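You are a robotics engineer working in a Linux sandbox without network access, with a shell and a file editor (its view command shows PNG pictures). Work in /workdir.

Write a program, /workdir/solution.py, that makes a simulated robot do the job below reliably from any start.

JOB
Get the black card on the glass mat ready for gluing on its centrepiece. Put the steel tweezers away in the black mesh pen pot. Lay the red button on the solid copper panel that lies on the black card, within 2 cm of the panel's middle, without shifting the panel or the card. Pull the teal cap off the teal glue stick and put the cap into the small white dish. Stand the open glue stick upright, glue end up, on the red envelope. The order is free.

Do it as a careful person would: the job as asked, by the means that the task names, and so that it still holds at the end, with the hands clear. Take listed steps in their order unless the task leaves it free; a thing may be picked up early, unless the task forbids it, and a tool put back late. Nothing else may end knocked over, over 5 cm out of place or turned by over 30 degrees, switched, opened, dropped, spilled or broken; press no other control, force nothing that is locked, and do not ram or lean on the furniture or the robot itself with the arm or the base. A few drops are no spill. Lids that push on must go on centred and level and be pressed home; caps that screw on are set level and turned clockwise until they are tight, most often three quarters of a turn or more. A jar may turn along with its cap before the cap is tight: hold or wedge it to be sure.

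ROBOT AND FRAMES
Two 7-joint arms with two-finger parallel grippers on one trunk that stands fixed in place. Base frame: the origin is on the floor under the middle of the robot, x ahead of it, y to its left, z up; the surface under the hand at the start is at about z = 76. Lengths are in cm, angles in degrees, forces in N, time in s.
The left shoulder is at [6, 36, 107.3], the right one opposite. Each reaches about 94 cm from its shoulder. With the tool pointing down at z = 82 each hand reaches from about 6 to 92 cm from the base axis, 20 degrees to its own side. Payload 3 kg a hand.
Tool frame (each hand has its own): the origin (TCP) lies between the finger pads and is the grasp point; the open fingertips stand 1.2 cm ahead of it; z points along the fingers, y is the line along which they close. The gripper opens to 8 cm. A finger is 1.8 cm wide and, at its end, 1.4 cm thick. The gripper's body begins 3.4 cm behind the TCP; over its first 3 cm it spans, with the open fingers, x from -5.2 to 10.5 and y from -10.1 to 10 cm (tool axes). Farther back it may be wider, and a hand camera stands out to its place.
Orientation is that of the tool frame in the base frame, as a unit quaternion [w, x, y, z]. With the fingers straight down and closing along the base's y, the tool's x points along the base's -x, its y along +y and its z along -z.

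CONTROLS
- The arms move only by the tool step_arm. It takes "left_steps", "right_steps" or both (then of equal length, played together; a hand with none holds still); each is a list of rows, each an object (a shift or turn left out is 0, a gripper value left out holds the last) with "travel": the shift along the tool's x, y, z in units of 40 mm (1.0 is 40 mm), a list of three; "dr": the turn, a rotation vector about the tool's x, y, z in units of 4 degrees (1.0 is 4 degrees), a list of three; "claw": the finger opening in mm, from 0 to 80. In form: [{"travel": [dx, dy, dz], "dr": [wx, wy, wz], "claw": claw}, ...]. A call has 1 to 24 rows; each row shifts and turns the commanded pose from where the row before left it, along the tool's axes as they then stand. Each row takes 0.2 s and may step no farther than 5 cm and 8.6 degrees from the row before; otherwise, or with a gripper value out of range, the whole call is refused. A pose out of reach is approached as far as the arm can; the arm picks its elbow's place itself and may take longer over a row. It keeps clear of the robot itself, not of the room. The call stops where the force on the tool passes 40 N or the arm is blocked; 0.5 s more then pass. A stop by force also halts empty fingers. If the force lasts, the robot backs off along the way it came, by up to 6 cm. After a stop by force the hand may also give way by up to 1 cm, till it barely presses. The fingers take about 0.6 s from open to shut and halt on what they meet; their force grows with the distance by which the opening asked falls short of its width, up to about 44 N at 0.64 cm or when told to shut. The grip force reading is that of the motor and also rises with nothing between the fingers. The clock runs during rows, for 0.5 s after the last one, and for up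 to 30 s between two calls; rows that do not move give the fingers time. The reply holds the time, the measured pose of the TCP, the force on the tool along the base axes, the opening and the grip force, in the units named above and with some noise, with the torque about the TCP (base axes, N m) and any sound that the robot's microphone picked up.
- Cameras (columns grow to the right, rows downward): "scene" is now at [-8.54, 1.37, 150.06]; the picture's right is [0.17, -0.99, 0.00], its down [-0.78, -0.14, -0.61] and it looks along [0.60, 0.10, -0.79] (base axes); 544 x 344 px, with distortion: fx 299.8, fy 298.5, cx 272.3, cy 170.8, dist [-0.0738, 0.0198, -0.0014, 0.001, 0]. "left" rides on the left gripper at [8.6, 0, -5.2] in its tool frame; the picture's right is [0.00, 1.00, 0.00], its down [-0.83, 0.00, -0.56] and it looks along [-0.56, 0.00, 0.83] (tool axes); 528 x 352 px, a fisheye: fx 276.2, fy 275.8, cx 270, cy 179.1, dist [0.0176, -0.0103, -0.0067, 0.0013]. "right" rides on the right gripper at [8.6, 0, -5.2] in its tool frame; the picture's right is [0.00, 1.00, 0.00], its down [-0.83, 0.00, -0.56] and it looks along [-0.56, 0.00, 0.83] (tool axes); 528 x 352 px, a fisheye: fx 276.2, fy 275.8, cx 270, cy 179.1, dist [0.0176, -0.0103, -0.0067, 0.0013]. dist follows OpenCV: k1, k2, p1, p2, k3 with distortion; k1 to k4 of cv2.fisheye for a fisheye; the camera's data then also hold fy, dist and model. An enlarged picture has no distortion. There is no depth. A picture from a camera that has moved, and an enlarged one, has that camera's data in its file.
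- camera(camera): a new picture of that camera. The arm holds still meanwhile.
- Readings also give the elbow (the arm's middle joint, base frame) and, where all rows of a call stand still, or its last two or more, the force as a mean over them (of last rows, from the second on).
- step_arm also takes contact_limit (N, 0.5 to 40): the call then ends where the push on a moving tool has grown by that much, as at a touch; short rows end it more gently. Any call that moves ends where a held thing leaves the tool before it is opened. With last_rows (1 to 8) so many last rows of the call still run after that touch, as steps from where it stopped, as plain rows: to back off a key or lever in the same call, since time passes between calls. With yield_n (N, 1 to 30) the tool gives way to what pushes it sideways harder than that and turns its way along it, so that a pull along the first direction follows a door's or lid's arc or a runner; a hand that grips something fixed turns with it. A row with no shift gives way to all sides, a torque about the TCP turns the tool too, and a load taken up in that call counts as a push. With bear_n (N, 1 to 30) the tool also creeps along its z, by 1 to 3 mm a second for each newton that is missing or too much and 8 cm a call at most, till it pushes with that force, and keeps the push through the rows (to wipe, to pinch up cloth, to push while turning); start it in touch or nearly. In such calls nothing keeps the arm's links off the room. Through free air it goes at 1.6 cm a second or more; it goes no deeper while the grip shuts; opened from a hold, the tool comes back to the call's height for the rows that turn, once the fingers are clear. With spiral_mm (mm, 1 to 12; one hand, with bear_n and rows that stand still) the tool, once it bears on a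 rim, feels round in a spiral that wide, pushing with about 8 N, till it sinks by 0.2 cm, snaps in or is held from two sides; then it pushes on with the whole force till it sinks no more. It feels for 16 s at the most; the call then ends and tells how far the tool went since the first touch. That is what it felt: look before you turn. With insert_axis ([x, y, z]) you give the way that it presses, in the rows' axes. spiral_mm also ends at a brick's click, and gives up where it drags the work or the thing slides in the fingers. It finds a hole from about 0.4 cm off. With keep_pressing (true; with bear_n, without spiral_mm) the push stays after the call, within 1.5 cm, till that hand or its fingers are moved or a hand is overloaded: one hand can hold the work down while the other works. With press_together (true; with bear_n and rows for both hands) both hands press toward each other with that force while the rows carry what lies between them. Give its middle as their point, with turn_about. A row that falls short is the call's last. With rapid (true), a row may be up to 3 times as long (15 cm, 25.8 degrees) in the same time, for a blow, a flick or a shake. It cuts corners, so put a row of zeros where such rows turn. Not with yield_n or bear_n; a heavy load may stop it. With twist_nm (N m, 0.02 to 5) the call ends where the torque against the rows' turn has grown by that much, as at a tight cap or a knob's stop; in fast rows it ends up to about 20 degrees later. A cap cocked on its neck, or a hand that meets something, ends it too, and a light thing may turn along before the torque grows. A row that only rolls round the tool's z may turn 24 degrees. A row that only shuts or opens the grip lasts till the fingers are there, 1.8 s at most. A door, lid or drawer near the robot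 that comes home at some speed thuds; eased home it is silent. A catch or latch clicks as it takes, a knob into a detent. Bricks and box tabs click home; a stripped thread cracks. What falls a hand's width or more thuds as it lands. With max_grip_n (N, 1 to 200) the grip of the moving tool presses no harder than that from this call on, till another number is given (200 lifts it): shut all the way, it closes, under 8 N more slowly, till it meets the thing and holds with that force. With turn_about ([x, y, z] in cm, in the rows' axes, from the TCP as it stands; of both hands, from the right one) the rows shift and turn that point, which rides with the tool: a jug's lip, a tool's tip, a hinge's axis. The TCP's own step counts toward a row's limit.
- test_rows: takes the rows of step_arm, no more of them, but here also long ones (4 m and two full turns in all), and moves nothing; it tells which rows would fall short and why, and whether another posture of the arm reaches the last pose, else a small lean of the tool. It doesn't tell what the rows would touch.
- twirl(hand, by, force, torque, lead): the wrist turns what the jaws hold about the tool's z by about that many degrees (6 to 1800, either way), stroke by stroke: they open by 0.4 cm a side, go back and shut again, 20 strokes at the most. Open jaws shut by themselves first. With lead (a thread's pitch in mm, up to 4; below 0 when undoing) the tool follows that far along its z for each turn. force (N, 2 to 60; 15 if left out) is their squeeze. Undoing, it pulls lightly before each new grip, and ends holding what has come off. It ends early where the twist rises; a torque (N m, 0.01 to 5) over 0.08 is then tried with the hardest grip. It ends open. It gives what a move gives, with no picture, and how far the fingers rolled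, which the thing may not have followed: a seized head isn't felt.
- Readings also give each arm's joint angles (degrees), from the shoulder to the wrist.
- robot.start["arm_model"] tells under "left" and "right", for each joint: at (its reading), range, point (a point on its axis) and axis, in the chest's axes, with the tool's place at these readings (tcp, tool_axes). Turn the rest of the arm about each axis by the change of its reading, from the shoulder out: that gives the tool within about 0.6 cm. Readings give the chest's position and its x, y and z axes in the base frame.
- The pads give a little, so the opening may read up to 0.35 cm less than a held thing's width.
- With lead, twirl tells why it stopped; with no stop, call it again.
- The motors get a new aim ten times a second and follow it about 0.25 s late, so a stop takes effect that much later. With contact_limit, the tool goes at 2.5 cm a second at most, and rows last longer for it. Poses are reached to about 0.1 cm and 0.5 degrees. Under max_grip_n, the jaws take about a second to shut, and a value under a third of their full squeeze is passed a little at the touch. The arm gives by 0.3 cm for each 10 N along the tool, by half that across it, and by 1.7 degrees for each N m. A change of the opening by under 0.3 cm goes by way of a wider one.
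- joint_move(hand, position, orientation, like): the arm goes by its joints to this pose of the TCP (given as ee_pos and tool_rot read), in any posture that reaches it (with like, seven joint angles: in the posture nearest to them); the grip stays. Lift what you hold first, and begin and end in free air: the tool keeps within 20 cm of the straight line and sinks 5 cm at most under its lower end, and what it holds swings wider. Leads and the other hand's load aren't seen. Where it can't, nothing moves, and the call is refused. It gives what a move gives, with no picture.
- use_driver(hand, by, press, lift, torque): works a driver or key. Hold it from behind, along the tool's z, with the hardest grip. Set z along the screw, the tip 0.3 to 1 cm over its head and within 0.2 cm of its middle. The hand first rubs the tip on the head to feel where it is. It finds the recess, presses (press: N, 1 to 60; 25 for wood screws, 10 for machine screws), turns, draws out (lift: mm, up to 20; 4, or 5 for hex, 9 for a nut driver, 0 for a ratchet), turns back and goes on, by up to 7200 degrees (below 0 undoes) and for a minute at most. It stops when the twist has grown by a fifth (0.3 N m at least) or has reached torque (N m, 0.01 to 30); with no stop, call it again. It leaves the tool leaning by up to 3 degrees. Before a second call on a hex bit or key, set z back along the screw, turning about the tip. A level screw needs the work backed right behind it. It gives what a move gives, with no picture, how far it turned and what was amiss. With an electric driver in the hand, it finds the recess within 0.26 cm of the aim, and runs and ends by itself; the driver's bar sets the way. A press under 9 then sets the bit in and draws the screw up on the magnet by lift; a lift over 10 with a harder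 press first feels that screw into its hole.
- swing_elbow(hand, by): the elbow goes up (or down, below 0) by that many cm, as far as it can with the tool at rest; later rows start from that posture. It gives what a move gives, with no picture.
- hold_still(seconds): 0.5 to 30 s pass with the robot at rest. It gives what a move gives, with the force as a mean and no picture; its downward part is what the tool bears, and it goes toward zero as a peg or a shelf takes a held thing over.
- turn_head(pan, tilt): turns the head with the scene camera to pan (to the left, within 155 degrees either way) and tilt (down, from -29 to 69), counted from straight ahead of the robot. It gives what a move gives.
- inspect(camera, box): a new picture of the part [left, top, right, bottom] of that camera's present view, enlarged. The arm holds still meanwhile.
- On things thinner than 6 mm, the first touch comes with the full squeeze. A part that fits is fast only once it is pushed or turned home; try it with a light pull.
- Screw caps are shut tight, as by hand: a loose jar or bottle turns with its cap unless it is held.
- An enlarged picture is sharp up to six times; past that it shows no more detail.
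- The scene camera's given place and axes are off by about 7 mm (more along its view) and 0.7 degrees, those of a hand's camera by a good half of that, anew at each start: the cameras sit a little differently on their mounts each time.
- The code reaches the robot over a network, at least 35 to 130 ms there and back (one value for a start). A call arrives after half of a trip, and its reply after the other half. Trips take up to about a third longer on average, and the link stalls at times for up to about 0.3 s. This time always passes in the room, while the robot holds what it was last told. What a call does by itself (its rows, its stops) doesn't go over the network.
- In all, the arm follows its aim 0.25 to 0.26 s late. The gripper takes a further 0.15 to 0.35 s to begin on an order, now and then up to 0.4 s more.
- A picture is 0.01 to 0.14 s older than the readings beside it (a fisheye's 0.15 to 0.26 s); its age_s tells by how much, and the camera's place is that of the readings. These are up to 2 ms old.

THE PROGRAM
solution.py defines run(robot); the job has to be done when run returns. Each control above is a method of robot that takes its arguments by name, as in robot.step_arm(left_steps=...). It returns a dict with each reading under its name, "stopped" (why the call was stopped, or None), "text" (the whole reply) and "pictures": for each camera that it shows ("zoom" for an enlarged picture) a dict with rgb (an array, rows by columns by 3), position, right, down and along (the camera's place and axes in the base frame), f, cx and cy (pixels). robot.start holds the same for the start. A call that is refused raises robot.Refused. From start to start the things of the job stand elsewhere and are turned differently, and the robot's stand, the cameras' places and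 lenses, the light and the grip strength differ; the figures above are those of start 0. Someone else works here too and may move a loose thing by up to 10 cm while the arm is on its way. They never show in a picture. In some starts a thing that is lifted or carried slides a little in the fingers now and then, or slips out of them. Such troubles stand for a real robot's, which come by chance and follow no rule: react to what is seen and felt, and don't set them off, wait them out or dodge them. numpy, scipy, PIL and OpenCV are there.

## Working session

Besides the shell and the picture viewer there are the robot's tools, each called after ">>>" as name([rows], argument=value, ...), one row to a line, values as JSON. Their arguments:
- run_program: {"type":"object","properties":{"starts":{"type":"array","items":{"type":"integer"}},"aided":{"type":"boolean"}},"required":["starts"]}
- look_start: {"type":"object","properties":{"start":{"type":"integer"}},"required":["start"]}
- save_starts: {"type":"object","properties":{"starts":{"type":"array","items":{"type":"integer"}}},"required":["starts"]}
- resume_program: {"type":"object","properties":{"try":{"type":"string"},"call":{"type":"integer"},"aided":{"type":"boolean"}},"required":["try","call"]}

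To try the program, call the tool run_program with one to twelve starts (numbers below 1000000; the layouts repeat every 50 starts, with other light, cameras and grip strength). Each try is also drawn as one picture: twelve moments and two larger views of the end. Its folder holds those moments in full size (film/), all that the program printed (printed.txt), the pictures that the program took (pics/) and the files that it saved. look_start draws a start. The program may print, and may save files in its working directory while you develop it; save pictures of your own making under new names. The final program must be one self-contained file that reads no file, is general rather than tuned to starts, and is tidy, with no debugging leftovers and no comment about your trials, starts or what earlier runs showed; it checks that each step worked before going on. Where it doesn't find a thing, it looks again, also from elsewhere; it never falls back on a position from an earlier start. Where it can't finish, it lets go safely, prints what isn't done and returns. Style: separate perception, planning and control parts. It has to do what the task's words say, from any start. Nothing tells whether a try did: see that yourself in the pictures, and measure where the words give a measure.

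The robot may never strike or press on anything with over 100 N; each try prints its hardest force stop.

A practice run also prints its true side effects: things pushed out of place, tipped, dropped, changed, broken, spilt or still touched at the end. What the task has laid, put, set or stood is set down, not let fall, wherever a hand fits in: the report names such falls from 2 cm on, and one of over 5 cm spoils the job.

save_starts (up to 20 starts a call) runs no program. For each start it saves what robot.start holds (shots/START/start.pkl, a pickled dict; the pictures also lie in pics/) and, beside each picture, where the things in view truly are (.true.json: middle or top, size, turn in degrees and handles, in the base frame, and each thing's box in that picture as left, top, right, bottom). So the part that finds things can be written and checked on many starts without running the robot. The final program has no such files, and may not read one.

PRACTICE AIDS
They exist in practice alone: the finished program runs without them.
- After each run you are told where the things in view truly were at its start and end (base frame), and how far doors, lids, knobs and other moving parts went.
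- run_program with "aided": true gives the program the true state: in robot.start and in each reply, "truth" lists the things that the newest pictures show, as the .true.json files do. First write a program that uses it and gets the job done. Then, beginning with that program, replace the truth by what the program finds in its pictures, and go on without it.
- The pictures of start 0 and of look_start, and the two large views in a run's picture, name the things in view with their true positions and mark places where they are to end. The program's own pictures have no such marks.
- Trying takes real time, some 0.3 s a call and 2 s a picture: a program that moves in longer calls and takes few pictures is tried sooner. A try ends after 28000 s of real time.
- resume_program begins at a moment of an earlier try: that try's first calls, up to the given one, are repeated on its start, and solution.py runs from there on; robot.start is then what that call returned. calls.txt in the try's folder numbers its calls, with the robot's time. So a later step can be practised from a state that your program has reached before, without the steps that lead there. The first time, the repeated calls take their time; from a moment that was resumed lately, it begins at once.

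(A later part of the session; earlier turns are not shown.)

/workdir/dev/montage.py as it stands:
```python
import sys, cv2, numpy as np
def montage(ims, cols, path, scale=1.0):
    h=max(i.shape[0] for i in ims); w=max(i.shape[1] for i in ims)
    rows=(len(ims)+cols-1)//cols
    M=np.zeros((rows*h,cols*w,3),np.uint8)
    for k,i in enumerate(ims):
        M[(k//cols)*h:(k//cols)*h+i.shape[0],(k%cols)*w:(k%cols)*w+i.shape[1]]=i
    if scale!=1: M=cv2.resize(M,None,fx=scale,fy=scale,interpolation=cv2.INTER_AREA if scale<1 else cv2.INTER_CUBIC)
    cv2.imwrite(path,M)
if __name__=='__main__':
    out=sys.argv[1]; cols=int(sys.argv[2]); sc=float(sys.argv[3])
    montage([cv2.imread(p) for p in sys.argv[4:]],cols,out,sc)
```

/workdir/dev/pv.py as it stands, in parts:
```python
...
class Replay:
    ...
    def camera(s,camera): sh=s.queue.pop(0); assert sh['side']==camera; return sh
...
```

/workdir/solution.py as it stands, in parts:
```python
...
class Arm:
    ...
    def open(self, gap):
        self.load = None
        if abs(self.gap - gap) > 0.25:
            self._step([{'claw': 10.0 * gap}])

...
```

```bash
cd /workdir && sed -n 1,420p src/e_job.py
```

```text
# ======================================================================================
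# The job
# ======================================================================================

GOALS = {'button': 'the button on the middle of the copper panel',
         'tweezers': 'the tweezers in the pen pot',
         'stick': 'the open glue stick upright on the envelope',
         'cap': 'the cap in the dish'}
PLACES = {'button': 'panel', 'tweezers': 'pot', 'stick': 'envelope', 'cap': 'dish'}
MOST_PICKS = 7  # tries to pick one thing up
PATIENCE = 4    # setbacks in a row before a load is put aside


def has_moved(before, now, tolerance):
    turned = apart(before.pose, now.pose)[1] if now.lying else 0.0
    pens = max((np.abs(np.subtract(a, b)).max() for a, b in zip(before.pens, now.pens)), default=0.0)
    return level_distance(before.at, now.at) > tolerance or turned > (20.0 if now.name == 'cap' else 8.0) or pens > 1.5


def is_done(name, things):
    thing, place = things.get(name), things.get(PLACES[name])
    if thing is None or place is None:
        return False
    if name == 'stick':
        offset = np.abs(carry(inverse(place.pose), thing.at[None])[0, :2])
        return thing.upright and not thing.capped and (offset < np.array(ENVELOPE_SIZE) / 2 - STICK_RADIUS).all()
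    tolerance = {'button': 1.5, 'tweezers': POT_RADIUS, 'cap': DISH_RADIUS - CAP_RADIUS}[name]
    return level_distance(thing.at, place.at) < tolerance


class Job:
    def __init__(self, robot):
        self.robot = robot
        readings = dict(robot.start)
        self.left, self.right = self.arms = [Arm(robot, side, readings) for side in ('left', 'right')]
        self.eyes = Eyes(robot, self.arms)
        self.things = {}
        self.fallen = {}  # what has slipped and not been set down since, as it was held last
        self.unsure = set()  # what the last survey did not show clearly
        self.setbacks = 0  # in a row
        self.dead_ends = {arm: [] for arm in self.arms}  # postures that an arm did not get to, or saw nothing from
        self.chance = np.random.default_rng(0)

    # ---- Getting an arm somewhere ----------------------------------------------------

    def other(self, arm):
        return self.left if arm is self.right else self.right

    def room(self, arm, gap=None, skip=None, into=None, mate=None, close_by=False):
        """mate: a posture of the other arm, if not its present one; close_by: the hands work together."""
        things = [thing for name, thing in self.things.items() if name != skip]
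        other = self.other(arm)
        balls = other.model.all_balls(other.posture if mate is None else mate)
        return Room(things, arm.model, gap or arm.gap, arm.load, balls, not close_by, into)

    def room_alone(self, arm, **options):
        return self.room(arm, mate=self.other(arm).model.parked, **options)

    def travel(self, arm, posture):
        """To a posture by the joints, or else straight to its pose. Returns whether there was a way."""
        route = plan_swing(self.room(arm), arm.posture, posture)
        if route is not None and all(arm.swing(via) for via in route):
            return True
        glide = plan_glide(self.room(arm), arm.posture, arm.model.poses(posture[None])[0])
        if glide is None or np.abs(glide[1] - posture).max() > 45:
            return False
        arm.move(*glide[0])
        return True

    def swing(self, arm, posture):
        """Travels to a posture; the other arm makes way if need be."""
        mate = self.other(arm)
        if not (self.travel(arm, posture) or self.travel(mate, mate.model.parked) and self.travel(arm, posture)):
            raise Setback(f'no clear way for the {arm.side} arm')

    def park(self, arm):
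        """To its own side, where it is in no way and hides nothing."""
        if np.abs(arm.model.parked - arm.posture).max() > 8:
            self.swing(arm, arm.model.parked)

    def can_follow(self, room, posture, poses, tolerance=0.0):
        postures, followed = room.model.follow(posture[None], path_through(poses, piece_counts(poses))[None])
        return followed[0] and room.slack(postures[0]).min() >= -tolerance

    def go_to(self, arm, poses, postures, room):
        """To the first of the poses, in a posture from which the rest can be followed."""
        mate = self.other(arm)
        if mate.load is None or self.room(arm).arm_slack(postures).min() < 0:
            self.park(mate)
        self.dead_ends[arm].append(postures[0])  # until the arm has got there
        gently = arm.load is not None or np.abs(postures[0] - arm.posture).max() < 25
        glide = plan_glide(self.room(arm), arm.posture, poses[0]) if gently else None
        if (glide and arm.model.strain(glide[1]) < arm.model.strain(postures[0]) + 1.0
                and self.can_follow(room, glide[1], poses)):
            arm.move(*glide[0])
        else:
            self.swing(arm, postures[0])
            if apart(arm.aim, poses[0])[0] > 0.3:
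                arm.move(poses[0])
        self.dead_ends[arm].pop()

    def vary(self, arm, posture):
        """An extra cost, so that what has failed is tried in another way."""
        failures = sum(np.abs(posture - dead_end).max() < 25 for dead_end in self.dead_ends[arm])
        return 2.0 * failures + self.chance.uniform(0, 0.4 * self.setbacks)

    def choose(self, arms, reaches, **room_options):
        """The best arm and reach, with the room that was assumed. arms gives each arm's extra cost."""
        options = []
        for arm, extra in arms.items():
            room = self.room_alone(arm, **room_options)
            rated = rate(reaches, room)[:40]
            if rated:
                in_the_way = self.room(arm).arm_slack(np.array([reach.postures[0] for reach in rated])) < 0
                for reach, crossed in zip(rated, in_the_way):
                    travel = np.abs(reach.postures[0] - arm.posture).max() / 300 + 0.5 * crossed
                    options.append((reach.cost + travel + extra + self.vary(arm, reach.postures[0]), arm, reach, room))
        if not options:
            raise Setback('no way to reach it clear of other things')
        return min(options, key=lambda option: option[0])[1:]

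    def retreat(self, arm, start, length=7.0):
        arm.move(start, plan_retreat(self.room(arm), arm.posture, start, length), step=1.5)

    def back_off(self, arm, opening):
        """Lets go and takes the hand away without touching what it held."""
        arm.open(opening)
        self.retreat(arm, backed(arm.aim, 5.0))

    # ---- Looking ---------------------------------------------------------------------

    def tour(self, arms, kind):
        """Pictures of the desk from the lookouts."""
        if not self.things:
            for arm in self.arms:
                arm.move(lifted(arm.aim, TRAVEL_HEIGHT - arm.aim[2, 3]))  # at first, they may be between the lamps
        views = []
        for arm in arms:
            self.park(self.other(arm))
            if arm.load is None:
                arm.open(8.0)
            for posture, strain in zip(*arm.model.solve(np.array(lookouts(arm.model.sign, kind)))):
                if np.isfinite(strain) and self.room(arm).slack(posture[None])[0] > 0 and self.travel(arm, posture):
                    views.append(self.eyes.take(arm))
        return views

    def survey(self):
        """Finds everything anew; for what is missing it looks from elsewhere too."""
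        arms = [arm for arm in self.arms if arm.load is None] or self.arms
        held = {arm.load.name: arm.load for arm in self.arms if arm.load}
        views, missing = [], set()
        for effort in ('usual', 'elsewhere', 'ends', 'guess'):
            strays = missing | set(self.fallen)
            if effort == 'ends' and not missing & ROLLING:
                continue
            if effort != 'guess':
                views += self.tour(arms, effort)
            believed, known = {**self.fallen, **self.things}, self.eyes.calibrate(views)
            found = self.eyes.survey(views, believed, held, strays, effort == 'guess') if known else {}
            missing = (set(GOALS) | set(PLACES.values())) - set(found) - set(held)
            stick = found.get('stick') or held.get('stick')
            if stick is None or stick.capped:
                missing.discard('cap')
            self.things.update(found)
            if effort != 'guess':
                self.unsure = missing
            if not missing:
                break
        for name in missing:
            print(f'the {name} is nowhere to be seen')
            self.things.pop(name, None)

    def look_again(self, arm, name):
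        """Updates the named thing and what stands near it; returns whether it was seen."""
        seen = self.eyes.close_look(arm, name, self.things)
        self.things.update(seen)
        return name in seen

    def home_in(self, name, arms, make_reaches, prepare=None, **room_options):
        """Goes along a reach up to its last but one pose, looking at the named thing on the way.

        The reach follows small corrections; where the thing has been moved, it is planned anew.
        Returns the arm and the last pose.
        """
        for attempt in range(5):
            if name not in self.things:
                raise LostSight(f'the {name} has not been found')
            arm, reach, room = self.choose(arms, make_reaches(self.things[name]), **room_options)
            poses, planned = reach.poses, self.things[name]
            if prepare:
                prepare(arm)
            self.go_to(arm, poses, reach.postures, room)
            for stage in range(len(poses) - 1):
                seen = self.look_again(arm, name)
                if not seen and stage == 0:
                    self.dead_ends[arm].append(arm.posture)
                    if self.setbacks < 3 or name in self.unsure:
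                        raise LostSight(f'the {name} is not in sight')
                doubtful = not seen and attempt < 2  # if it is there each time from afar, glare or fingers hide it
                now = self.things[name]
                change = now.pose @ inverse(planned.pose) if now.lying else shift(now.at - planned.at)
                ahead = [arm.aim] + [change @ pose for pose in poses[stage + 1:]]
                clear = self.can_follow(self.room(arm, **room_options), arm.posture, ahead, 0.3)
                if doubtful or has_moved(planned, now, 1.0 + 0.25 * attempt) or not clear:
                    print(f'things have changed on the way to the {name}; planning anew')
                    if stage:
                        arm.move(came_from)
                    break
                if len(ahead) == 2:
                    return arm, ahead[-1]
                came_from = arm.aim
                if arm.creep(ahead[1], limit=5.0):
                    arm.move(came_from)
                    raise Setback(f'touched something on the way to the {name}')
        raise Setback(f'could not get lined up with the {name}')

    # ---- Picking up and setting down -------------------------------------------------

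    def trouble_ahead(self, arm, thing):
        """The cost of putting the stick or the tweezers in their place, if this arm picks them up."""
        name, place = thing.name, self.things[PLACES[thing.name]]
        if name not in ('stick', 'tweezers'):
            return 0.0
        last = self.other(arm) if name == 'tweezers' or thing.capped and thing.upright else arm
        room = self.room_alone(last, gap=WIDTH[name][1], skip=name, into=place.name)
        rated = rate(ways_to_place(Thing(name, inverse(last_grip(name))), place), room)
        return rated[0].cost if rated else 10.0

    def kind_of_grip(self, name):
        """The opening and what makes the grips: the usual ones, or for a tight place narrower or slanted ones."""
        for wider, slant in ((0.0, False), (-0.9, False), (0.9, True)):
            opening = OPENING[name] + wider
            rooms = [self.room_alone(arm, gap=opening, skip=name, into='dish') for arm in self.arms]
            grips = partial(grips_on, opening=opening, mat=self.things['mat'], slant_in=rooms[0] if slant else None)
            if any(rate(grips(self.things[name]), room) for room in rooms):
                return opening, grips
        raise Setback(f'no room for the fingers around the {name}')

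    def barely_holds(self, arm):
        """Whether the capped stick has slid down to the fingertips' corners, which then sink deeper into it."""
        return arm.load.capped and arm.gap < arm.width - 0.03 and self.eyes.hangs_low(arm)

    def pick(self, name):
        arms = {arm: self.trouble_ahead(arm, self.things[name]) for arm in self.arms}
        opening, grips = self.kind_of_grip(name)
        arm, grip = self.home_in(name, arms, grips, lambda arm: arm.open(opening), gap=opening, skip=name, into='dish')
        thing = squared(self.things[name], grip)
        if name in ('button', 'tweezers'):
            in_place = not arm.creep(lifted(grip, 0.8)) and arm.feel_down(1.6) and arm.pose[2, 3] < grip[2, 3] + 0.7
            thing = replace(thing, pose=lifted(thing.pose, arm.pose[2, 3] - grip[2, 3]))
        else:
            in_place = not arm.creep(grip)
        if not (in_place and arm.grip(thing, *WIDTH[name])):
            self.back_off(arm, opening)
            raise LostSight(f'missed the {name}')
        del self.things[name]
        self.retreat(arm, lifted(arm.aim, 0.6), min(HOVER[name], 7.0))
        if self.barely_holds(arm):
            self.let_go(arm)
            raise Setback(f'the {name} slid in the fingers')
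        print(f'holding the {name}')

    def set_down(self, arm, pose):
        """Lowers the load until it rests, near the expected pose, and lets go."""
        name = arm.load.name
        touched = arm.creep(lifted(pose, 0.9), limit=2.5, step=0.25) or arm.feel_down(2.4)
        if not touched or arm.pose[2, 3] - pose[2, 3] > MOST_SLIDE - 0.2:
            arm.move(lifted(arm.aim, 14.0 if name == 'tweezers' else 3.0), step=1.5)
            raise Setback(f'the {name} did not come to rest at the right height')
        if name == 'button':
            arm.move(lifted(arm.aim, 0.2))  # so that the opening fingers do not drag the panel
        self.things[name] = arm.held()
        self.fallen.pop(name, None)
        self.back_off(arm, arm.width + RELEASE[name])
        if not self.look_again(arm, name):
            raise LostSight(f'the {name} is not where it was set down')
        print(f'set the {name} down')

    def put_in_place(self, arm):
        name = PLACES[arm.load.name]
        _, pose = self.home_in(name, {arm: 0.0}, lambda place: ways_to_place(arm.load, place),
                               gap=arm.width + RELEASE[arm.load.name], into=name)
        self.set_down(arm, pose)

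    def put_aside(self, arm):
        """Sets the load down on a bare part of the desk."""
        rooms = [Room(self.things.values(), hand.model, OPENING[arm.load.name]) for hand in self.arms]
        _, reach, room = self.choose({arm: 0.0}, ways_aside(arm.load, self.things, rooms))
        self.go_to(arm, reach.poses, reach.postures, room)
        arm.creep(reach.poses[1])
        self.set_down(arm, reach.poses[2])

    # ---- Work for two hands ----------------------------------------------------------

    def meet(self, holder):
        """Brings the other hand to grip what the holder has. Returns that hand."""
        taker, name = self.other(holder), holder.load.name
        pairs = meetings(holder.load, taker.model.sign, self.things)
        holder_room = self.room_alone(holder)
        firsts = {reach.tag: reach for reach in rate([pair[0] for pair in pairs], holder_room)}
        seconds = rate([pair[1] for pair in pairs if pair[1].tag in firsts], self.room_alone(taker, gap=OPENING[name]))
        options = [(firsts[second.tag], second) for second in seconds]
        options.sort(key=lambda pair: pair[0].cost + pair[1].cost + self.vary(holder, pair[0].postures[-1]))
        for first, second in options:
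            if self.room(taker, mate=first.postures[-1], close_by=True).arm_slack(second.postures).min() >= 0:
                break
        else:
            raise Setback('no room for the hands to meet')
        self.go_to(holder, first.poses[::-1], first.postures[::-1], holder_room)
        if self.barely_holds(holder):
            self.put_aside(holder)
            raise Setback(f'the {name} slid in the fingers')
        taker.open(OPENING[name])
        far = backed(second.poses[0], 6)
        if not self.travel(taker, taker.model.converge(second.postures[:1], far[None], 6)[0][0]):
            raise Setback(f'no clear way for the {taker.side} arm')
        in_thing = inverse(first.poses[-1] @ holder.load.pose) @ second.poses[-1]
        taker.move(second.poses[0])
        holder.load = self.eyes.look_at_load(holder, taker)
        grip = holder.pose @ holder.load.pose @ in_thing
        if taker.creep(backed(grip, 4.0)) or taker.creep(grip) or not taker.grip(holder.held(), *WIDTH[name]):
            taker.open(OPENING[name])
            taker.move(backed(taker.aim, 12.0), step=1.5)
            raise Setback(f'the {taker.side} hand did not get hold of the {name}')
        return taker

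    def hand_over_tweezers(self, holder):
        self.meet(holder)
        holder.open(3.0)
        holder.move(backed(holder.aim, 9.0), step=1.5)

    def pull_cap(self, holder):
        """The other hand takes the stick's body, and the holder draws the cap off."""
        taker = self.meet(holder)
        stick, whole = taker.held(), holder.load
        cap = Thing('cap', inverse(holder.pose) @ stick.pose @ shift((STICK_SHOULDER + CAP_LENGTH / 2) * Z))
        holder.load, holder.heard, axis = None, '', stick.pose[:3, 2]
        try:
            holder.move(shift(1.0 * axis) @ holder.aim, step=0.2)
            holder.move(shift((PULL - 1.0) * axis) @ holder.aim, step=0.6)
        except Setback:
            if 'pop' not in holder.heard:
                holder.open(OPENING['stick'])
                holder.move(backed(holder.aim, 9.0), step=1.5)
                raise
        holder.move(backed(holder.aim, 6.0), step=1.5)
        parted = 'pop' in holder.heard or holder.gripping and taker.gripping
        holder.load, taker.load.capped = cap if parted else whole, not parted
        holder.check_load()
        taker.check_load()
        print('pulled the cap off')

    # ---- The whole -------------------------------------------------------------------

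    def carry_on(self, arm):
        """The next step for what this hand holds."""
        load = arm.load
        if self.setbacks >= PATIENCE + 3:
            self.let_go(arm)
        elif self.setbacks >= PATIENCE or not can_stand(load):
            self.put_aside(arm)
        elif load.name == 'tweezers' and load.pose[2, 0] > -0.8:
            self.hand_over_tweezers(arm)
        elif load.capped and inverse(load.pose)[2, 3] > STICK_SHOULDER:
            self.pull_cap(arm)
        else:
            self.put_in_place(arm)

    def wants_work(self, name):
        """Whether a thing has yet to be put in its place; what fell there by chance is set down properly."""
        if name not in self.things or PLACES[name] not in self.things:
            return False
        return not is_done(name, self.things) or name in self.fallen or self.things[name].lying

    def note_slip(self, thing):
        """Tweezers that hung over the pot's mouth are in the pot, unless they are seen elsewhere."""
        pot = self.things.get('pot')
        if thing.name == 'tweezers' and not thing.lying and pot and level_distance(thing.at, pot.at) < POT_RADIUS:
            fall = thing.at[2] - pot.at[2] - TWEEZERS_LENGTH / 2
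            self.things['tweezers'] = replace(thing, pose=lifted(thing.pose, -fall))
        elif thing.name != 'tweezers':
            self.fallen[thing.name] = thing

    def let_go(self, arm):
        """Lowers the load where it is until it rests, and opens the hand."""
        arm.creep(lifted(arm.aim, DESK - arm.aim[2, 3]), limit=2.5)
        self.things[arm.load.name] = arm.held()
        self.back_off(arm, arm.width + RELEASE[arm.load.name])

    def finish(self):
        """Empties the hands, takes them out of the way and tells how the job stands."""
        for step in (self.put_aside, self.let_go, self.park):
            for arm in self.arms:
                if arm.load or step == self.park:
                    try:
                        step(arm)
                    except Setback as setback:
                        print(f'setback: {setback}')
        for name, goal in GOALS.items():
            print(f'{"done" if is_done(name, self.things) else "NOT done"}: {goal}')

    def work(self):
        picks = dict.fromkeys(GOALS, 0)
        stale, checked = True, False
        while self.setbacks < 3 * PATIENCE:
            holding = [arm for arm in self.arms if arm.load]
            todo = [name for name in GOALS if self.wants_work(name) and picks[name] < MOST_PICKS]
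            todo.sort(key=lambda name: picks[name] // 2)  # the other steps may clear the way for one that is stuck
            try:
                for arm in holding:
                    arm.check_load()
                if stale:
                    self.survey()
                    stale, checked = False, True
                    continue
                elif holding:
                    checked = False
                    self.carry_on(max(holding, key=lambda arm: arm.load.name == 'stick'))
                elif todo:
                    self.setbacks = picks[todo[0]]
```

```bash
cd /workdir && cp solution.py solution_final_1405.py && ls runs/056_start36/pics | grep png | tail -32 | tr '\n' ' '; sed -n 150,203p runs/056_start36/calls.txt | tr '\n' ';'; cat > /tmp/m.py <<'E'
import sys; sys.path.insert(0,'dev')
from montage import montage
from PIL import Image
import numpy as np
ims=[np.array(Image.open(f'runs/056_start36/pics/{n}.png').convert('RGB')) for n in ['030_right','033_right','070_right','073_right']]
montage(ims,2,'/tmp/m36.png',1.2)
E
python3 /tmp/m.py; cat runs/056_start36/pics/033_right.json; cat runs/056_start36/pics/073_right.json
```

```text
098_right.png 100_right.png 104_right.png 109_right.png 112_right.png 123_right.png 124_left.png 135_left.png 138_left.png 144_left.png 149_right.png 152_right.png 161_right.png 162_left.png 171_left.png 173_left.png 179_left.png 182_right.png 184_right.png 190_right.png 196_right.png 199_right.png 205_right.png 207_right.png 214_right.png 219_left.png 221_left.png 225_left.png 230_right.png 232_right.png 234_right.png 238_right.png 150 301.8 s step_arm;151 302.1 s camera;152 306.1 s step_arm;153 306.4 s camera;154 309.1 s step_arm;155 311.7 s step_arm;156 313.2 s step_arm;157 315.6 s step_arm;158 315.9 s camera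;159 320.2 s step_arm;160 321.1 s joint_move;161 322.4 s joint_move;162 323.8 s joint_move;163 324.6 s joint_move;164 325.0 s camera;165 330.1 s step_arm;166 330.5 s camera;167 332.4 s step_arm;168 334.9 s step_arm;169 336.5 s step_arm;170 337.7 s step_arm;171 342.9 s step_arm;172 343.3 s camera;173 344.7 s step_arm;174 345.2 s camera;175 347.1 s step_arm;176 349.4 s step_arm;177 350.1 s step_arm;178 351.3 s step_arm;179 353.6 s step_arm;180 354.0 s camera;181 356.8 s joint_move;182 359.4 s joint_move;183 360.7 s step_arm;184 363.3 s joint_move;185 363.6 s camera;186 366.0 s joint_move;187 366.4 s camera;188 369.3 s joint_move;189 372.1 s joint_move;190 372.5 s camera;191 376.4 s joint_move;192 378.4 s step_arm;193 380.2 s joint_move;194 382.9 s joint_move;195 383.2 s camera;196 385.9 s joint_move;197 386.3 s camera;198 387.8 s joint_move;199 388.1 s camera;200 391.1 s joint_move;201 394.0 s joint_move;202 394.3 s camera;203 407.4 s joint_move;{"position": [33.81, 5.82, 86.01], "right": [-0.0049, -1.0, -0.0023], "down": [-0.8258, 0.0027, 0.564], "along": [-0.564, 0.0046, -0.8258], "f": 276.2, "cx": 270.0, "cy": 179.1, "fy": 275.8, "dist": [0.0176, -0.0103, -0.0067, 0.0013], "model": "fisheye", "age_s": 0.178}{"position": [33.98, 7.59, 85.88], "right": [-0.0028, -1.0, -0.0027], "down": [-0.8278, 0.0008, 0.5611], "along": [-0.5611, 0.0039, -0.8278], "f": 276.2, "cx": 270.0, "cy": 179.1, "fy": 275.8, "dist": [0.0176, -0.0103, -0.0067, 0.0013], "model": "fisheye", "age_s": 0.184}
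```

View /tmp/m36.png

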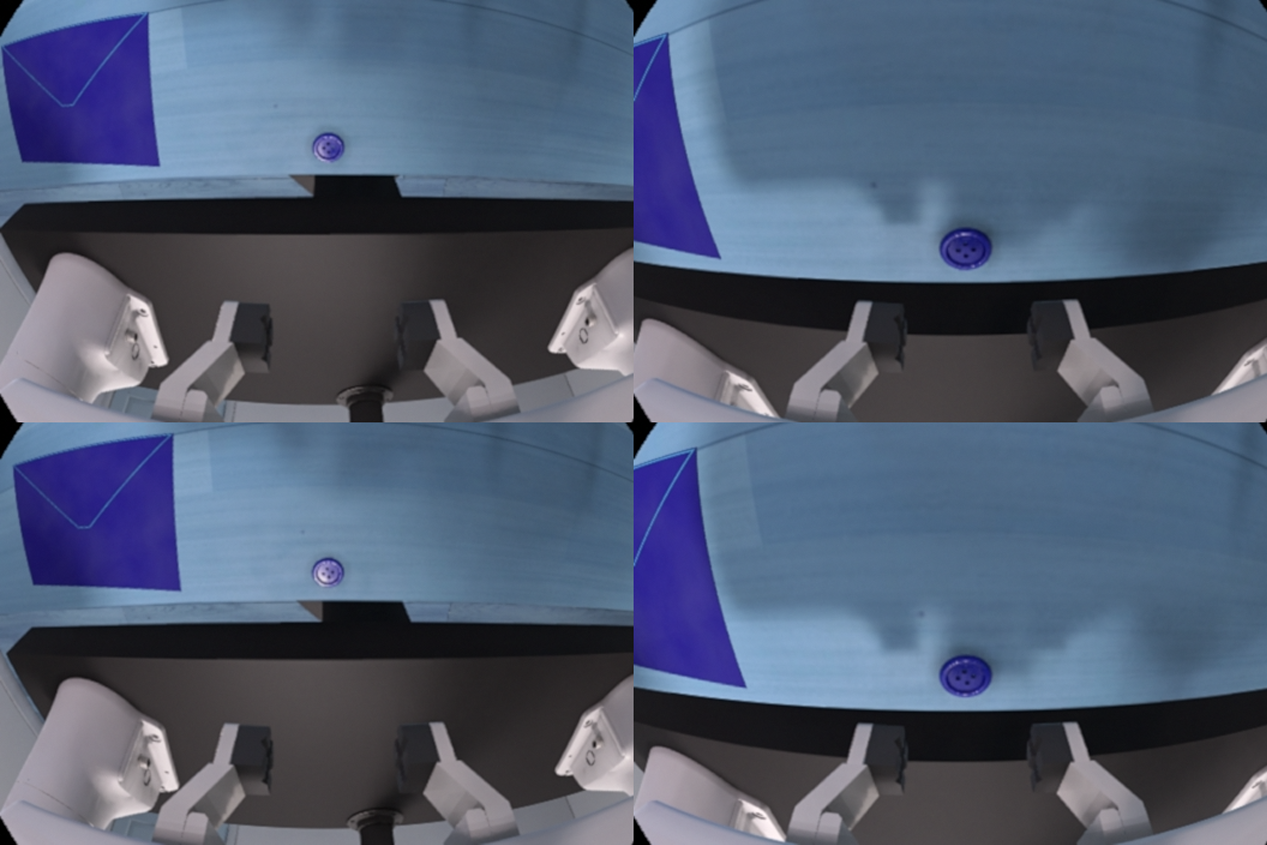

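```bash
cd /workdir && cat > solution.py <<'E'
def show(tag, r):
    print(tag, r['time_s'], r['right_ee_pos'], r['right_tool_rot'], 'F', r['right_contact_force'], 'M', r['right_moment'], 'gap', r['right_finger_gap'], r['right_gripper_force'], r['right_joint angles'], r.get('stopped'))
def run(robot):
    show('start', robot.start)
    r = robot.step_arm(right_steps=[{'claw': 0.0}])
    show('shut', r)
    print(r['text'][:600])
    r = robot.hold_still(seconds=0.5)
    show('still', r)
    robot.camera(camera='right')
E
grep -n "OPENING\|^WIDTH\|^HOVER\|^RELEASE" src/a_common.py src/c*.py; grep -n "def button_grips" -A25 src/c2_grips.py; grep -n "def grips_on" -A50 src/c2_grips.py
```

```text
src/c2_grips.py:9:HOVER = {'button': 3.0, 'tweezers': 12.0, 'stick': 8.0, 'cap': 11.0}  # how high a thing is carried
src/c2_grips.py:10:OPENING = {'button': 4.2, 'tweezers': 3.4, 'stick': 5.0, 'cap': 4.6}
src/c2_grips.py:11:RELEASE = {'button': 1.8, 'tweezers': 1.0, 'stick': 1.8, 'cap': 1.0}  # by how much the fingers open to let go
src/c2_grips.py:12:WIDTH = {'button': (1.6, 2.4), 'tweezers': (0.12, 1.5), 'stick': (2.0, 2.8), 'cap': (2.0, 3.6)}
49:def button_grips(button):
50-    """The more the hand leans, the less of the thin button its fingers get."""
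51-    return [from_above(flat_grip(button.at, yaw, lean), abs(lean) / 15 + (lean / 12) ** 2)
52-            for yaw in YAWS for lean in (0, 6, 12, 18, 24, 30, -6, -12, -20, -30, -42)]
53-
54-
55-def tweezers_grips(tweezers):
56-    along, under = tweezers.pose[:3, 0], tweezers.at - Z * TWEEZERS_HEIGHT / 2
57-    return [from_above(flat_grip(under + along * offset, bearing(along) + about, lean, roll),
58-                       abs(lean) / 20 + abs(roll) / 3 + about / 90 + cost)
59-            for about in (0, 180) for lean in (0, 8, 14, 20, 26, 31, -10, -20, -30)
60-            for offset, cost in ((0, 0.0), (-1.2, 0.4), (-3.0, 4.0), (3.0, 8.0)) for roll in (0, -5, 5)]
61-
62-
63-def standing_grips(thing):
64-    """On the upright cap from above, on the capped stick by its cap, on the open stick by its body."""
65-    if thing.name == 'cap':
66-        upper_half = shift(thing.at + 0.7 * Z)
67-        return [from_above(upper_half @ turn(Z, yaw) @ POINTING_DOWN @ turn(Y, lean), abs(lean - 25) / 30)
68-                for yaw in YAWS for lean in (0, 25, 45)]
69-    pitch, height = (CAP_GRIP_PITCH, CAP_GRIP_HEIGHT) if thing.capped else (BODY_GRIP_PITCH + 4, BODY_GRIP_HEIGHT)
70-    return [Reach([lifted(backed(pose, 7), 4), backed(pose, 4.2), pose])
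71-            for yaw in YAWS for pose in [shift(thing.at) @ turn(Z, yaw) @ side_grip(pitch, height)]]
72-
73-
74-def lying_grips(thing):
129:def grips_on(thing, opening, mat, slant_in=None):
130-    """Ways to pick a thing up, as reaches through a far look, a near look and the grip.
131-
132-    slant_in: the room, if the grips are to be at a slant.
133-    """
134-    round_grips = standing_grips if thing.upright else lying_grips
135-    reaches = {'button': button_grips, 'tweezers': tweezers_grips}.get(thing.name, round_grips)(thing)
136-    if slant_in is not None and thing.lying:
137-        reaches = slanted(reaches, thing, slant_in)
138-    return [replace(reach, cost=reach.cost + 3 * over_ledge(reach.poses[-1], opening, thing, mat)) for reach in reaches]
139-
140-
141-def can_stand(load):
142-    """Whether a held thing can be put right side up in the grip that the hand has on it."""
143-    hand = inverse(load.pose)
144-    if load.name == 'stick':
145-        return hand[2, 2] < -0.25 and hand[2, 0] > 0 and hand[2, 3] > 3.5
146-    return load.name != 'cap' or hand[2, 2] < -0.45
147-
148-
149-def rests(load, lying_too):
150-    """How a held thing may be set down, as (its pose over a spot at the origin, cost).
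151-
152-    The cap may be let go a little tilted, since it rights itself; the tweezers, with their points on the desk.
153-    """
154-    if load.name == 'button':
155-        return [(np.eye(4), 0.0)]
156-    if load.name == 'tweezers':
157-        points = shift(TWEEZERS_LENGTH / 2 * X)
158-        return [(shift(Z * TWEEZERS_HEIGHT / 2) @ inverse(points) @ turn(Y, -slope) @ points @ turn(X, roll), slope / 3)
159-                for slope in (0, 22, 33) for roll in (0, 180)]
160-    outward = inverse(load.pose)[:3, 2] * [-1, -1, 0] + 1e-6 * X  # from the thing's axis toward the hand
161-    turns = []
162-    if can_stand(load):
163-        tilts = (0, 8, 16) if load.name == 'cap' else (0,)
164-        turns += [(turn(unit(np.cross(outward, Z)), tilt), tilt / 5) for tilt in tilts]
165-    if lying_too:
166-        turns += [(inverse(frame((0, 0, 0), outward, Z)), 5.0)]
167-    below, options = CAP_LENGTH / 2 * (load.name == 'cap'), []
168-    for rest, cost in turns:
169-        height = below * abs(rest[2, 2]) + CAP_RADIUS * np.hypot(rest[2, 0], rest[2, 1])
170-        middle = carry(rest, load.balls()[:, :3]).mean(0) * [1, 1, 0]
171-        options.append((shift(height * Z - middle) @ rest, cost))
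172-    return options
173-
174-
175-def set_downs(load, spots, lying_too=False):
176-    """Ways to set the held thing on one of the spots, given as (point on the surface, cost)."""
177-    reaches = []
178-    for (spot, cost), (rest, rest_cost), yaw in itertools.product(spots, rests(load, lying_too), YAWS):
179-        tool = shift(spot) @ turn(Z, yaw) @ rest @ inverse(load.pose)
```

>>> resume_program(try="056_start36", call=28)

```text
start 36: the program ran to its end; ended at 62 s after 3 calls; force stops 1, the hardest at 40 N; side effects: button red is still touched; picture: runs/057_start36/film.png
truly, at the start (base frame, cm): steel craft tweezers middle [76.6, -7.2, 76.8], turned -122.0 degrees; pen pot middle [42.4, 1.3, 80.9], turned 10.0 degrees; button middle [25.2, 5.9, 76.2], turned -132.0 degrees; copper spacer panel middle [58.7, 14.5, 76.6], turned -93.0 degrees; glue stick middle [45.0, -13.0, 80.3], turned -90.0 degrees; small dish middle [58.9, -7.7, 77.7], turned -179.0 degrees; red envelope middle [30.6, 26.0, 76.0], turned -96.0 degrees; glue stick cap middle [45.0, -13.0, 84.1], turned -90.0 degrees; yellow gel pen cap middle [46.0, 1.4, 86.8], turned 10.0 degrees; red gel pen cap middle [45.8, 2.4, 86.7], turned 10.0 degrees; yellow gel pen middle [43.2, 0.9, 82.3], turned 10.0 degrees; red gel pen middle [43.0, 2.0, 82.3], turned 10.0 degrees; white background panel middle [61.5, -25.0, 76.0], turned -92.0 degrees; cream card base middle [57.5, -40.5, 76.0], turned -88.0 degrees; cream greeting label middle [70.5, -23.5, 76.0], turned -87.0 degrees; copper art deco frame middle [59.6, 4.6, 76.5], turned -95.0 degrees
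truly, at the end (base frame, cm): steel craft tweezers middle [76.6, -7.2, 76.8], turned -122.0 degrees; pen pot middle [42.4, 1.3, 80.9], turned 10.0 degrees; button middle [25.3, 7.7, 76.2], turned -124.0 degrees; copper spacer panel middle [58.7, 14.5, 76.6], turned -93.0 degrees; glue stick middle [45.0, -13.0, 80.3], turned -90.0 degrees; small dish middle [58.9, -7.7, 77.7], turned -179.0 degrees; red envelope middle [30.6, 26.0, 76.0], turned -96.0 degrees; red gel pen middle [43.0, 2.0, 82.3], turned 10.0 degrees; yellow gel pen middle [43.2, 0.9, 82.3], turned 10.0 degrees; red gel pen cap middle [45.8, 2.4, 86.7], turned 10.0 degrees; yellow gel pen cap middle [46.0, 1.4, 86.8], turned 10.0 degrees; glue stick cap middle [45.0, -13.0, 84.1], turned -90.0 degrees; copper art deco frame middle [59.6, 4.6, 76.5], turned -95.0 degrees; black card panel middle [58.7, 14.7, 76.5], turned -94.0 degrees; sliding press bed middle [69.4, 65.0, 81.3], slid to 0.0 (shut 0.0, open 17.0); ruler middle [51.5, 87.0, 76.1], turned -89.0 degrees
truly, parts that move: sliding press bed slides from 0 (shut) to 170 (open) mm: 0 at the start, 0 to 0 on the way, 0 at the end; press crank turns from 0 (shut) to 360 (open) degrees: 0 at the start, 0 to 0 on the way, 0 at the end; tweezer leg turns from 0 (shut) to 4 (open) degrees: -0 at the start, -0 to -0 on the way, -0 at the end
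start 59.9 [25.0, 5.88, 77.22] [-0.002, 1.0, -0.002, -0.001] F [-0.4, 0.3, -0.4] M [-0.01, -0.01, 0.0] gap 4.2 0.1 [49.4, 23.7, 12.6, 142.6, -19.3, 14.9, -100.1] stopped in row 9 (right hand): the force on the tool changed by as much as was asked; the commanded pose now lies on the row's line, as far along as the tool got
shut 61.2 [25.05, 5.82, 77.56] [-0.002, 1.0, -0.002, -0.001] F [-0.3, -1.1, 5.9] M [0.09, -0.01, 0.02] gap 3.97 0.0 [49.0, 23.2, 13.0, 142.8, -19.0, 15.2, -100.4] stopped in row 1 (right hand): the force on the tool passed its limit at 40 N (the readings are from after the stop); the commanded pose is now the measured one
time_s: 61.2
left_ee_pos: [35.99, 54.02, 99.99]
left_tool_rot: [0.0, 0.0, 1.0, 0.0]
left_contact_force: [-0.2, -0.3, 0.8]
left_mean force: [0.28, -0.27, 0.07]
left_moment: [-0.02, 0.02, 0.01]
left_finger_gap: 7.99
left_gripper_force: 0.1
left_joint angles: [-24.3, -30.2, -7.0, 159.6, -4.6, 50.6, -27.4]
left_elbow: [-2.65, 33.11, 138.69]
right_ee_pos: [25.05, 5.82, 77.56]
right_tool_rot: [-0.002, 1.0, -0.002, -0.001]
right_contact_force: [-0.3, -1.1, 5.9]
right_mean force: [-0.64, -1.14, 2.87]
right_moment: [0.09, -0.01, 0.02]
right_finger_gap: 3.97
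right_gripper_force: 0.0
right_joint angles: 
still 62.2 [25.07, 5.77, 77.58] [-0.001, 1.0, -0.002, -0.001] F [-1.0, 0.4, 3.2] M [0.09, -0.05, -0.03] gap 3.95 0.1 [48.9, 23.1, 13.1, 142.8, -19.0, 15.4, -100.5] None
```

```bash
cd /workdir && cat > solution.py <<'E'
def show(tag, r):
    print(tag, r['time_s'], r['right_ee_pos'], 'F', r['right_contact_force'], 'M', r['right_moment'], 'gap', r['right_finger_gap'], r['right_gripper_force'], (r.get('stopped') or '')[:70])
def run(robot):
    show('start', robot.start)
    for c in (38, 34, 30, 26, 22, 18, 0):
        r = robot.step_arm(right_steps=[{'claw': c}])
        show(c, r)
    robot.camera(camera='right')
E
```

```text
(no output)
```

>>> resume_program(try="056_start36", call=28)

```text
start 36: the program ran to its end; ended at 69 s after 8 calls; force stops 0; side effects: button red is still touched; picture: runs/058_start36/film.png
truly, at the start (base frame, cm): steel craft tweezers middle [76.6, -7.2, 76.8], turned -122.0 degrees; pen pot middle [42.4, 1.3, 80.9], turned 10.0 degrees; button middle [25.2, 5.9, 76.2], turned -132.0 degrees; copper spacer panel middle [58.7, 14.5, 76.6], turned -93.0 degrees; glue stick middle [45.0, -13.0, 80.3], turned -90.0 degrees; small dish middle [58.9, -7.7, 77.7], turned -179.0 degrees; red envelope middle [30.6, 26.0, 76.0], turned -96.0 degrees; glue stick cap middle [45.0, -13.0, 84.1], turned -90.0 degrees; yellow gel pen cap middle [46.0, 1.4, 86.8], turned 10.0 degrees; red gel pen cap middle [45.8, 2.4, 86.7], turned 10.0 degrees; yellow gel pen middle [43.2, 0.9, 82.3], turned 10.0 degrees; red gel pen middle [43.0, 2.0, 82.3], turned 10.0 degrees; white background panel middle [61.5, -25.0, 76.0], turned -92.0 degrees; cream card base middle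 [57.5, -40.5, 76.0], turned -88.0 degrees; cream greeting label middle [70.5, -23.5, 76.0], turned -87.0 degrees; copper art deco frame middle [59.6, 4.6, 76.5], turned -95.0 degrees
truly, at the end (base frame, cm): steel craft tweezers middle [76.6, -7.2, 76.8], turned -122.0 degrees; pen pot middle [42.4, 1.3, 80.9], turned 10.0 degrees; button middle [25.2, 5.9, 76.2], turned -131.0 degrees; copper spacer panel middle [58.7, 14.5, 76.6], turned -93.0 degrees; glue stick middle [45.0, -13.0, 80.3], turned -90.0 degrees; small dish middle [58.9, -7.7, 77.7], turned -179.0 degrees; red envelope middle [30.6, 26.0, 76.0], turned -96.0 degrees; red gel pen middle [43.0, 2.0, 82.3], turned 10.0 degrees; yellow gel pen middle [43.2, 0.9, 82.3], turned 10.0 degrees; red gel pen cap middle [45.8, 2.4, 86.7], turned 10.0 degrees; yellow gel pen cap middle [46.0, 1.4, 86.8], turned 10.0 degrees; copper art deco frame middle [59.6, 4.6, 76.5], turned -95.0 degrees; black card panel middle [58.7, 14.7, 76.5], turned -94.0 degrees; sliding press bed middle [69.4, 65.0, 81.3], slid to 0.0 (shut 0.0, open 17.0); ruler middle [51.5, 87.0, 76.1], turned -89.0 degrees; press crank middle [77.0, 61.8, 85.1], turned to 0.0 degrees (shut 0.0, open 360.0)
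truly, parts that move: sliding press bed slides from 0 (shut) to 170 (open) mm: 0 at the start, 0 to 0 on the way, 0 at the end; press crank turns from 0 (shut) to 360 (open) degrees: 0 at the start, 0 to 0 on the way, 0 at the end
start 59.9 [25.0, 5.88, 77.22] F [-0.4, 0.3, -0.4] M [-0.01, -0.01, 0.0] gap 4.2 0.1 stopped in row 9 (right hand): the force on the tool changed by as muc
38 61.2 [25.0, 5.88, 77.22] F [0.9, -0.4, -0.1] M [-0.01, 0.0, 0.03] gap 3.79 0.0 
34 62.5 [24.99, 5.87, 77.22] F [-0.2, -0.2, 0.6] M [-0.01, 0.0, -0.01] gap 3.39 0.1 
30 63.6 [24.99, 5.87, 77.22] F [0.1, -0.4, 0.3] M [0.01, -0.02, 0.01] gap 2.99 0.0 
26 64.6 [24.99, 5.87, 77.22] F [-0.1, 0.5, -0.4] M [0.03, -0.03, 0.0] gap 2.62 0.1 
22 66.2 [24.99, 5.87, 77.22] F [0.1, -0.3, 0.1] M [-0.01, -0.05, -0.02] gap 2.2 0.1 
18 67.4 [24.99, 5.87, 77.22] F [0.4, -0.1, -0.3] M [0.01, 0.01, 0.04] gap 2.05 15.6 
0 68.5 [24.99, 5.87, 77.22] F [-0.4, 0.0, 1.2] M [0.04, -0.06, 0.04] gap 2.03 31.5
```

```bash
cd /workdir && cat > solution.py <<'E'
def show(tag, r):
    print(tag, r['time_s'], r['right_ee_pos'], 'F', r['right_contact_force'], 'M', r['right_moment'], 'gap', r['right_finger_gap'], r['right_gripper_force'], (r.get('stopped') or '')[:70])
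def run(robot):
    show('start', robot.start)
    r = robot.step_arm(right_steps=[{'claw': 24}, {'claw': 0}])
    show('24,0', r)
E
grep -h "missed the button" runs/*/printed.txt | wc -l; grep -l "missed the button" runs/*/printed.txt | tr '\n' ' '; grep -l "holding the button" runs/*/printed.txt | wc -l
```

```text
4
runs/012_start5/printed.txt runs/014_start9/printed.txt runs/056_start36/printed.txt 158
```

>>> resume_program(try="056_start36", call=28)

```text
start 36: the program ran to its end; ended at 61 s after 1 calls; force stops 1, the hardest at 40 N; side effects: none; picture: runs/059_start36/film.png
truly, at the start (base frame, cm): steel craft tweezers middle [76.6, -7.2, 76.8], turned -122.0 degrees; pen pot middle [42.4, 1.3, 80.9], turned 10.0 degrees; button middle [25.2, 5.9, 76.2], turned -132.0 degrees; copper spacer panel middle [58.7, 14.5, 76.6], turned -93.0 degrees; glue stick middle [45.0, -13.0, 80.3], turned -90.0 degrees; small dish middle [58.9, -7.7, 77.7], turned -179.0 degrees; red envelope middle [30.6, 26.0, 76.0], turned -96.0 degrees; glue stick cap middle [45.0, -13.0, 84.1], turned -90.0 degrees; yellow gel pen cap middle [46.0, 1.4, 86.8], turned 10.0 degrees; red gel pen cap middle [45.8, 2.4, 86.7], turned 10.0 degrees; yellow gel pen middle [43.2, 0.9, 82.3], turned 10.0 degrees; red gel pen middle [43.0, 2.0, 82.3], turned 10.0 degrees; white background panel middle [61.5, -25.0, 76.0], turned -92.0 degrees; cream card base middle [57.5, -40.5, 76.0], turned -88.0 degrees; cream greeting label middle [70.5, -23.5, 76.0], turned -87.0 degrees; copper art deco frame middle [59.6, 4.6, 76.5], turned -95.0 degrees
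truly, at the end (base frame, cm): steel craft tweezers middle [76.6, -7.2, 76.8], turned -122.0 degrees; pen pot middle [42.4, 1.3, 80.9], turned 10.0 degrees; button middle [25.2, 5.9, 76.2], turned -132.0 degrees; copper spacer panel middle [58.7, 14.5, 76.6], turned -93.0 degrees; glue stick middle [45.0, -13.0, 80.3], turned -90.0 degrees; small dish middle [58.9, -7.7, 77.7], turned -179.0 degrees; red envelope middle [30.6, 26.0, 76.0], turned -96.0 degrees; red gel pen middle [43.0, 2.0, 82.3], turned 10.0 degrees; yellow gel pen middle [43.2, 0.9, 82.3], turned 10.0 degrees; red gel pen cap middle [45.8, 2.4, 86.7], turned 10.0 degrees; yellow gel pen cap middle [46.0, 1.4, 86.8], turned 10.0 degrees; copper art deco frame middle [59.6, 4.6, 76.5], turned -95.0 degrees; black card panel middle [58.7, 14.7, 76.5], turned -94.0 degrees; sliding press bed middle [69.4, 65.0, 81.3], slid to 0.0 (shut 0.0, open 17.0); ruler middle [51.5, 87.0, 76.1], turned -89.0 degrees; press crank middle [77.0, 61.8, 85.1], turned to 0.0 degrees (shut 0.0, open 360.0)
truly, parts that move: sliding press bed slides from 0 (shut) to 170 (open) mm: 0 at the start, 0 to 0 on the way, 0 at the end; press crank turns from 0 (shut) to 360 (open) degrees: 0 at the start, 0 to 0 on the way, 0 at the end
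start 59.9 [25.0, 5.88, 77.22] F [-0.4, 0.3, -0.4] M [-0.01, -0.01, 0.0] gap 4.2 0.1 stopped in row 9 (right hand): the force on the tool changed by as muc
24,0 60.9 [25.08, 5.81, 77.26] F [-0.2, 0.0, 0.7] M [0.03, 0.01, 0.01] gap 3.2 3.9 stopped in row 1 (right hand): the force on the tool passed its limit
```

>>> resume_program(try="056_start36", call=59)

```text
start 36: the program ran to its end; ended at 122 s after 1 calls; force stops 2, the hardest at 40 N; side effects: none; picture: runs/060_start36/film.png
truly, at the start (base frame, cm): steel craft tweezers middle [76.6, -7.2, 76.8], turned -122.0 degrees; pen pot middle [42.4, 1.3, 80.9], turned 10.0 degrees; button middle [25.2, 5.9, 76.2], turned -132.0 degrees; copper spacer panel middle [58.7, 14.5, 76.6], turned -93.0 degrees; glue stick middle [45.0, -13.0, 80.3], turned -90.0 degrees; small dish middle [58.9, -7.7, 77.7], turned -179.0 degrees; red envelope middle [30.6, 26.0, 76.0], turned -96.0 degrees; glue stick cap middle [45.0, -13.0, 84.1], turned -90.0 degrees; yellow gel pen cap middle [46.0, 1.4, 86.8], turned 10.0 degrees; red gel pen cap middle [45.8, 2.4, 86.7], turned 10.0 degrees; yellow gel pen middle [43.2, 0.9, 82.3], turned 10.0 degrees; red gel pen middle [43.0, 2.0, 82.3], turned 10.0 degrees; white background panel middle [61.5, -25.0, 76.0], turned -92.0 degrees; cream card base middle [57.5, -40.5, 76.0], turned -88.0 degrees; cream greeting label middle [70.5, -23.5, 76.0], turned -87.0 degrees; copper art deco frame middle [59.6, 4.6, 76.5], turned -95.0 degrees
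truly, at the end (base frame, cm): steel craft tweezers middle [76.6, -7.2, 76.8], turned -122.0 degrees; pen pot middle [42.4, 1.3, 80.9], turned 10.0 degrees; button middle [25.3, 7.5, 76.2], turned -125.0 degrees; copper spacer panel middle [58.7, 14.5, 76.6], turned -93.0 degrees; glue stick middle [45.0, -13.0, 80.3], turned -90.0 degrees; small dish middle [58.9, -7.7, 77.7], turned -179.0 degrees; red envelope middle [30.6, 26.0, 76.0], turned -96.0 degrees; red gel pen middle [43.0, 2.0, 82.3], turned 10.0 degrees; yellow gel pen middle [43.2, 0.9, 82.3], turned 10.0 degrees; red gel pen cap middle [45.8, 2.4, 86.7], turned 10.0 degrees; yellow gel pen cap middle [46.0, 1.4, 86.8], turned 10.0 degrees; black card panel middle [58.7, 14.7, 76.5], turned -94.0 degrees; copper art deco frame middle [59.6, 4.6, 76.5], turned -95.0 degrees; sliding press bed middle [69.4, 65.0, 81.3], slid to 0.0 (shut 0.0, open 17.0); ruler middle [51.5, 87.0, 76.1], turned -89.0 degrees; press crank middle [77.0, 61.8, 85.1], turned to 0.0 degrees (shut 0.0, open 360.0)
truly, parts that move: sliding press bed slides from 0 (shut) to 170 (open) mm: 0 at the start, 0 to 0 on the way, 0 at the end; press crank turns from 0 (shut) to 360 (open) degrees: 0 at the start, 0 to 0 on the way, 0 at the end; tweezer leg turns from 0 (shut) to 4 (open) degrees: -0 at the start, -0 to -0 on the way, -0 at the end
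start 121.4 [25.22, 7.59, 77.24] F [0.4, 0.1, 0.4] M [-0.02, 0.03, 0.02] gap 4.14 0.0 stopped in row 9 (right hand): the force on the tool changed by as muc
24,0 122.3 [25.21, 7.47, 77.27] F [-0.1, 0.2, 0.5] M [-0.04, -0.03, 0.0] gap 3.17 4.4 stopped in row 1 (right hand): the force on the tool passed its limit
```

```bash
cd /workdir && cat > solution.py <<'E'
def show(tag, r):
    print(tag, r['time_s'], r['right_ee_pos'], 'F', r['right_contact_force'], 'M', r['right_moment'], 'gap', r['right_finger_gap'], r['right_gripper_force'], (r.get('stopped') or '')[:70])
def run(robot):
    show('start', robot.start)
    show('up', robot.step_arm(right_steps=[{'travel': [0, 0, -0.05 / 4]}]))
    show('shut', robot.step_arm(right_steps=[{'claw': 0}]))
    show('lift', robot.step_arm(right_steps=[{'travel': [0, 0, -0.15]}] * 2))
E
```

```text
(no output)
```

>>> resume_program(try="056_start36", call=28)

```text
start 36: the program ran to its end; ended at 63 s after 3 calls; force stops 1, the hardest at 40 N; side effects: none; picture: runs/061_start36/film.png
truly, at the start (base frame, cm): steel craft tweezers middle [76.6, -7.2, 76.8], turned -122.0 degrees; pen pot middle [42.4, 1.3, 80.9], turned 10.0 degrees; button middle [25.2, 5.9, 76.2], turned -132.0 degrees; copper spacer panel middle [58.7, 14.5, 76.6], turned -93.0 degrees; glue stick middle [45.0, -13.0, 80.3], turned -90.0 degrees; small dish middle [58.9, -7.7, 77.7], turned -179.0 degrees; red envelope middle [30.6, 26.0, 76.0], turned -96.0 degrees; glue stick cap middle [45.0, -13.0, 84.1], turned -90.0 degrees; yellow gel pen cap middle [46.0, 1.4, 86.8], turned 10.0 degrees; red gel pen cap middle [45.8, 2.4, 86.7], turned 10.0 degrees; yellow gel pen middle [43.2, 0.9, 82.3], turned 10.0 degrees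; red gel pen middle [43.0, 2.0, 82.3], turned 10.0 degrees; white background panel middle [61.5, -25.0, 76.0], turned -92.0 degrees; cream card base middle [57.5, -40.5, 76.0], turned -88.0 degrees; cream greeting label middle [70.5, -23.5, 76.0], turned -87.0 degrees; copper art deco frame middle [59.6, 4.6, 76.5], turned -95.0 degrees
truly, at the end (base frame, cm): steel craft tweezers middle [76.6, -7.2, 76.8], turned -122.0 degrees; pen pot middle [42.4, 1.3, 80.9], turned 10.0 degrees; button middle [25.2, 4.3, 76.2], turned -130.0 degrees; copper spacer panel middle [58.7, 14.5, 76.6], turned -93.0 degrees; glue stick middle [45.0, -13.0, 80.3], turned -90.0 degrees; small dish middle [58.9, -7.7, 77.7], turned -179.0 degrees; red envelope middle [30.6, 26.0, 76.0], turned -96.0 degrees; red gel pen middle [43.0, 2.0, 82.3], turned 10.0 degrees; yellow gel pen middle [43.2, 0.9, 82.3], turned 10.0 degrees; red gel pen cap middle [45.8, 2.4, 86.7], turned 10.0 degrees; yellow gel pen cap middle [46.0, 1.4, 86.8], turned 10.0 degrees; copper art deco frame middle [59.6, 4.6, 76.5], turned -95.0 degrees; black card panel middle [58.7, 14.7, 76.5], turned -94.0 degrees; sliding press bed middle [69.4, 65.0, 81.3], slid to 0.0 (shut 0.0, open 17.0); ruler middle [51.5, 87.0, 76.1], turned -89.0 degrees; press crank middle [77.0, 61.8, 85.1], turned to 0.0 degrees (shut 0.0, open 360.0)
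truly, parts that move: sliding press bed slides from 0 (shut) to 170 (open) mm: 0 at the start, 0 to 0 on the way, 0 at the end; press crank turns from 0 (shut) to 360 (open) degrees: 0 at the start, 0 to 0 on the way, 0 at the end
start 59.9 [25.0, 5.88, 77.22] F [-0.4, 0.3, -0.4] M [-0.01, -0.01, 0.0] gap 4.2 0.1 stopped in row 9 (right hand): the force on the tool changed by as muc
up 60.6 [24.99, 5.87, 77.22] F [0.5, 0.3, -0.7] M [0.04, -0.02, 0.0] gap 4.2 0.0 
shut 61.6 [25.05, 5.99, 77.54] F [0.3, 2.2, 8.3] M [-0.15, -0.03, 0.01] gap 3.94 0.1 stopped in row 1 (right hand): the force on the tool passed its limit 
lift 62.5 [24.93, 5.7, 78.39] F [0.5, 0.1, -0.5] M [0.01, -0.01, 0.0] gap 4.0 0.1
```

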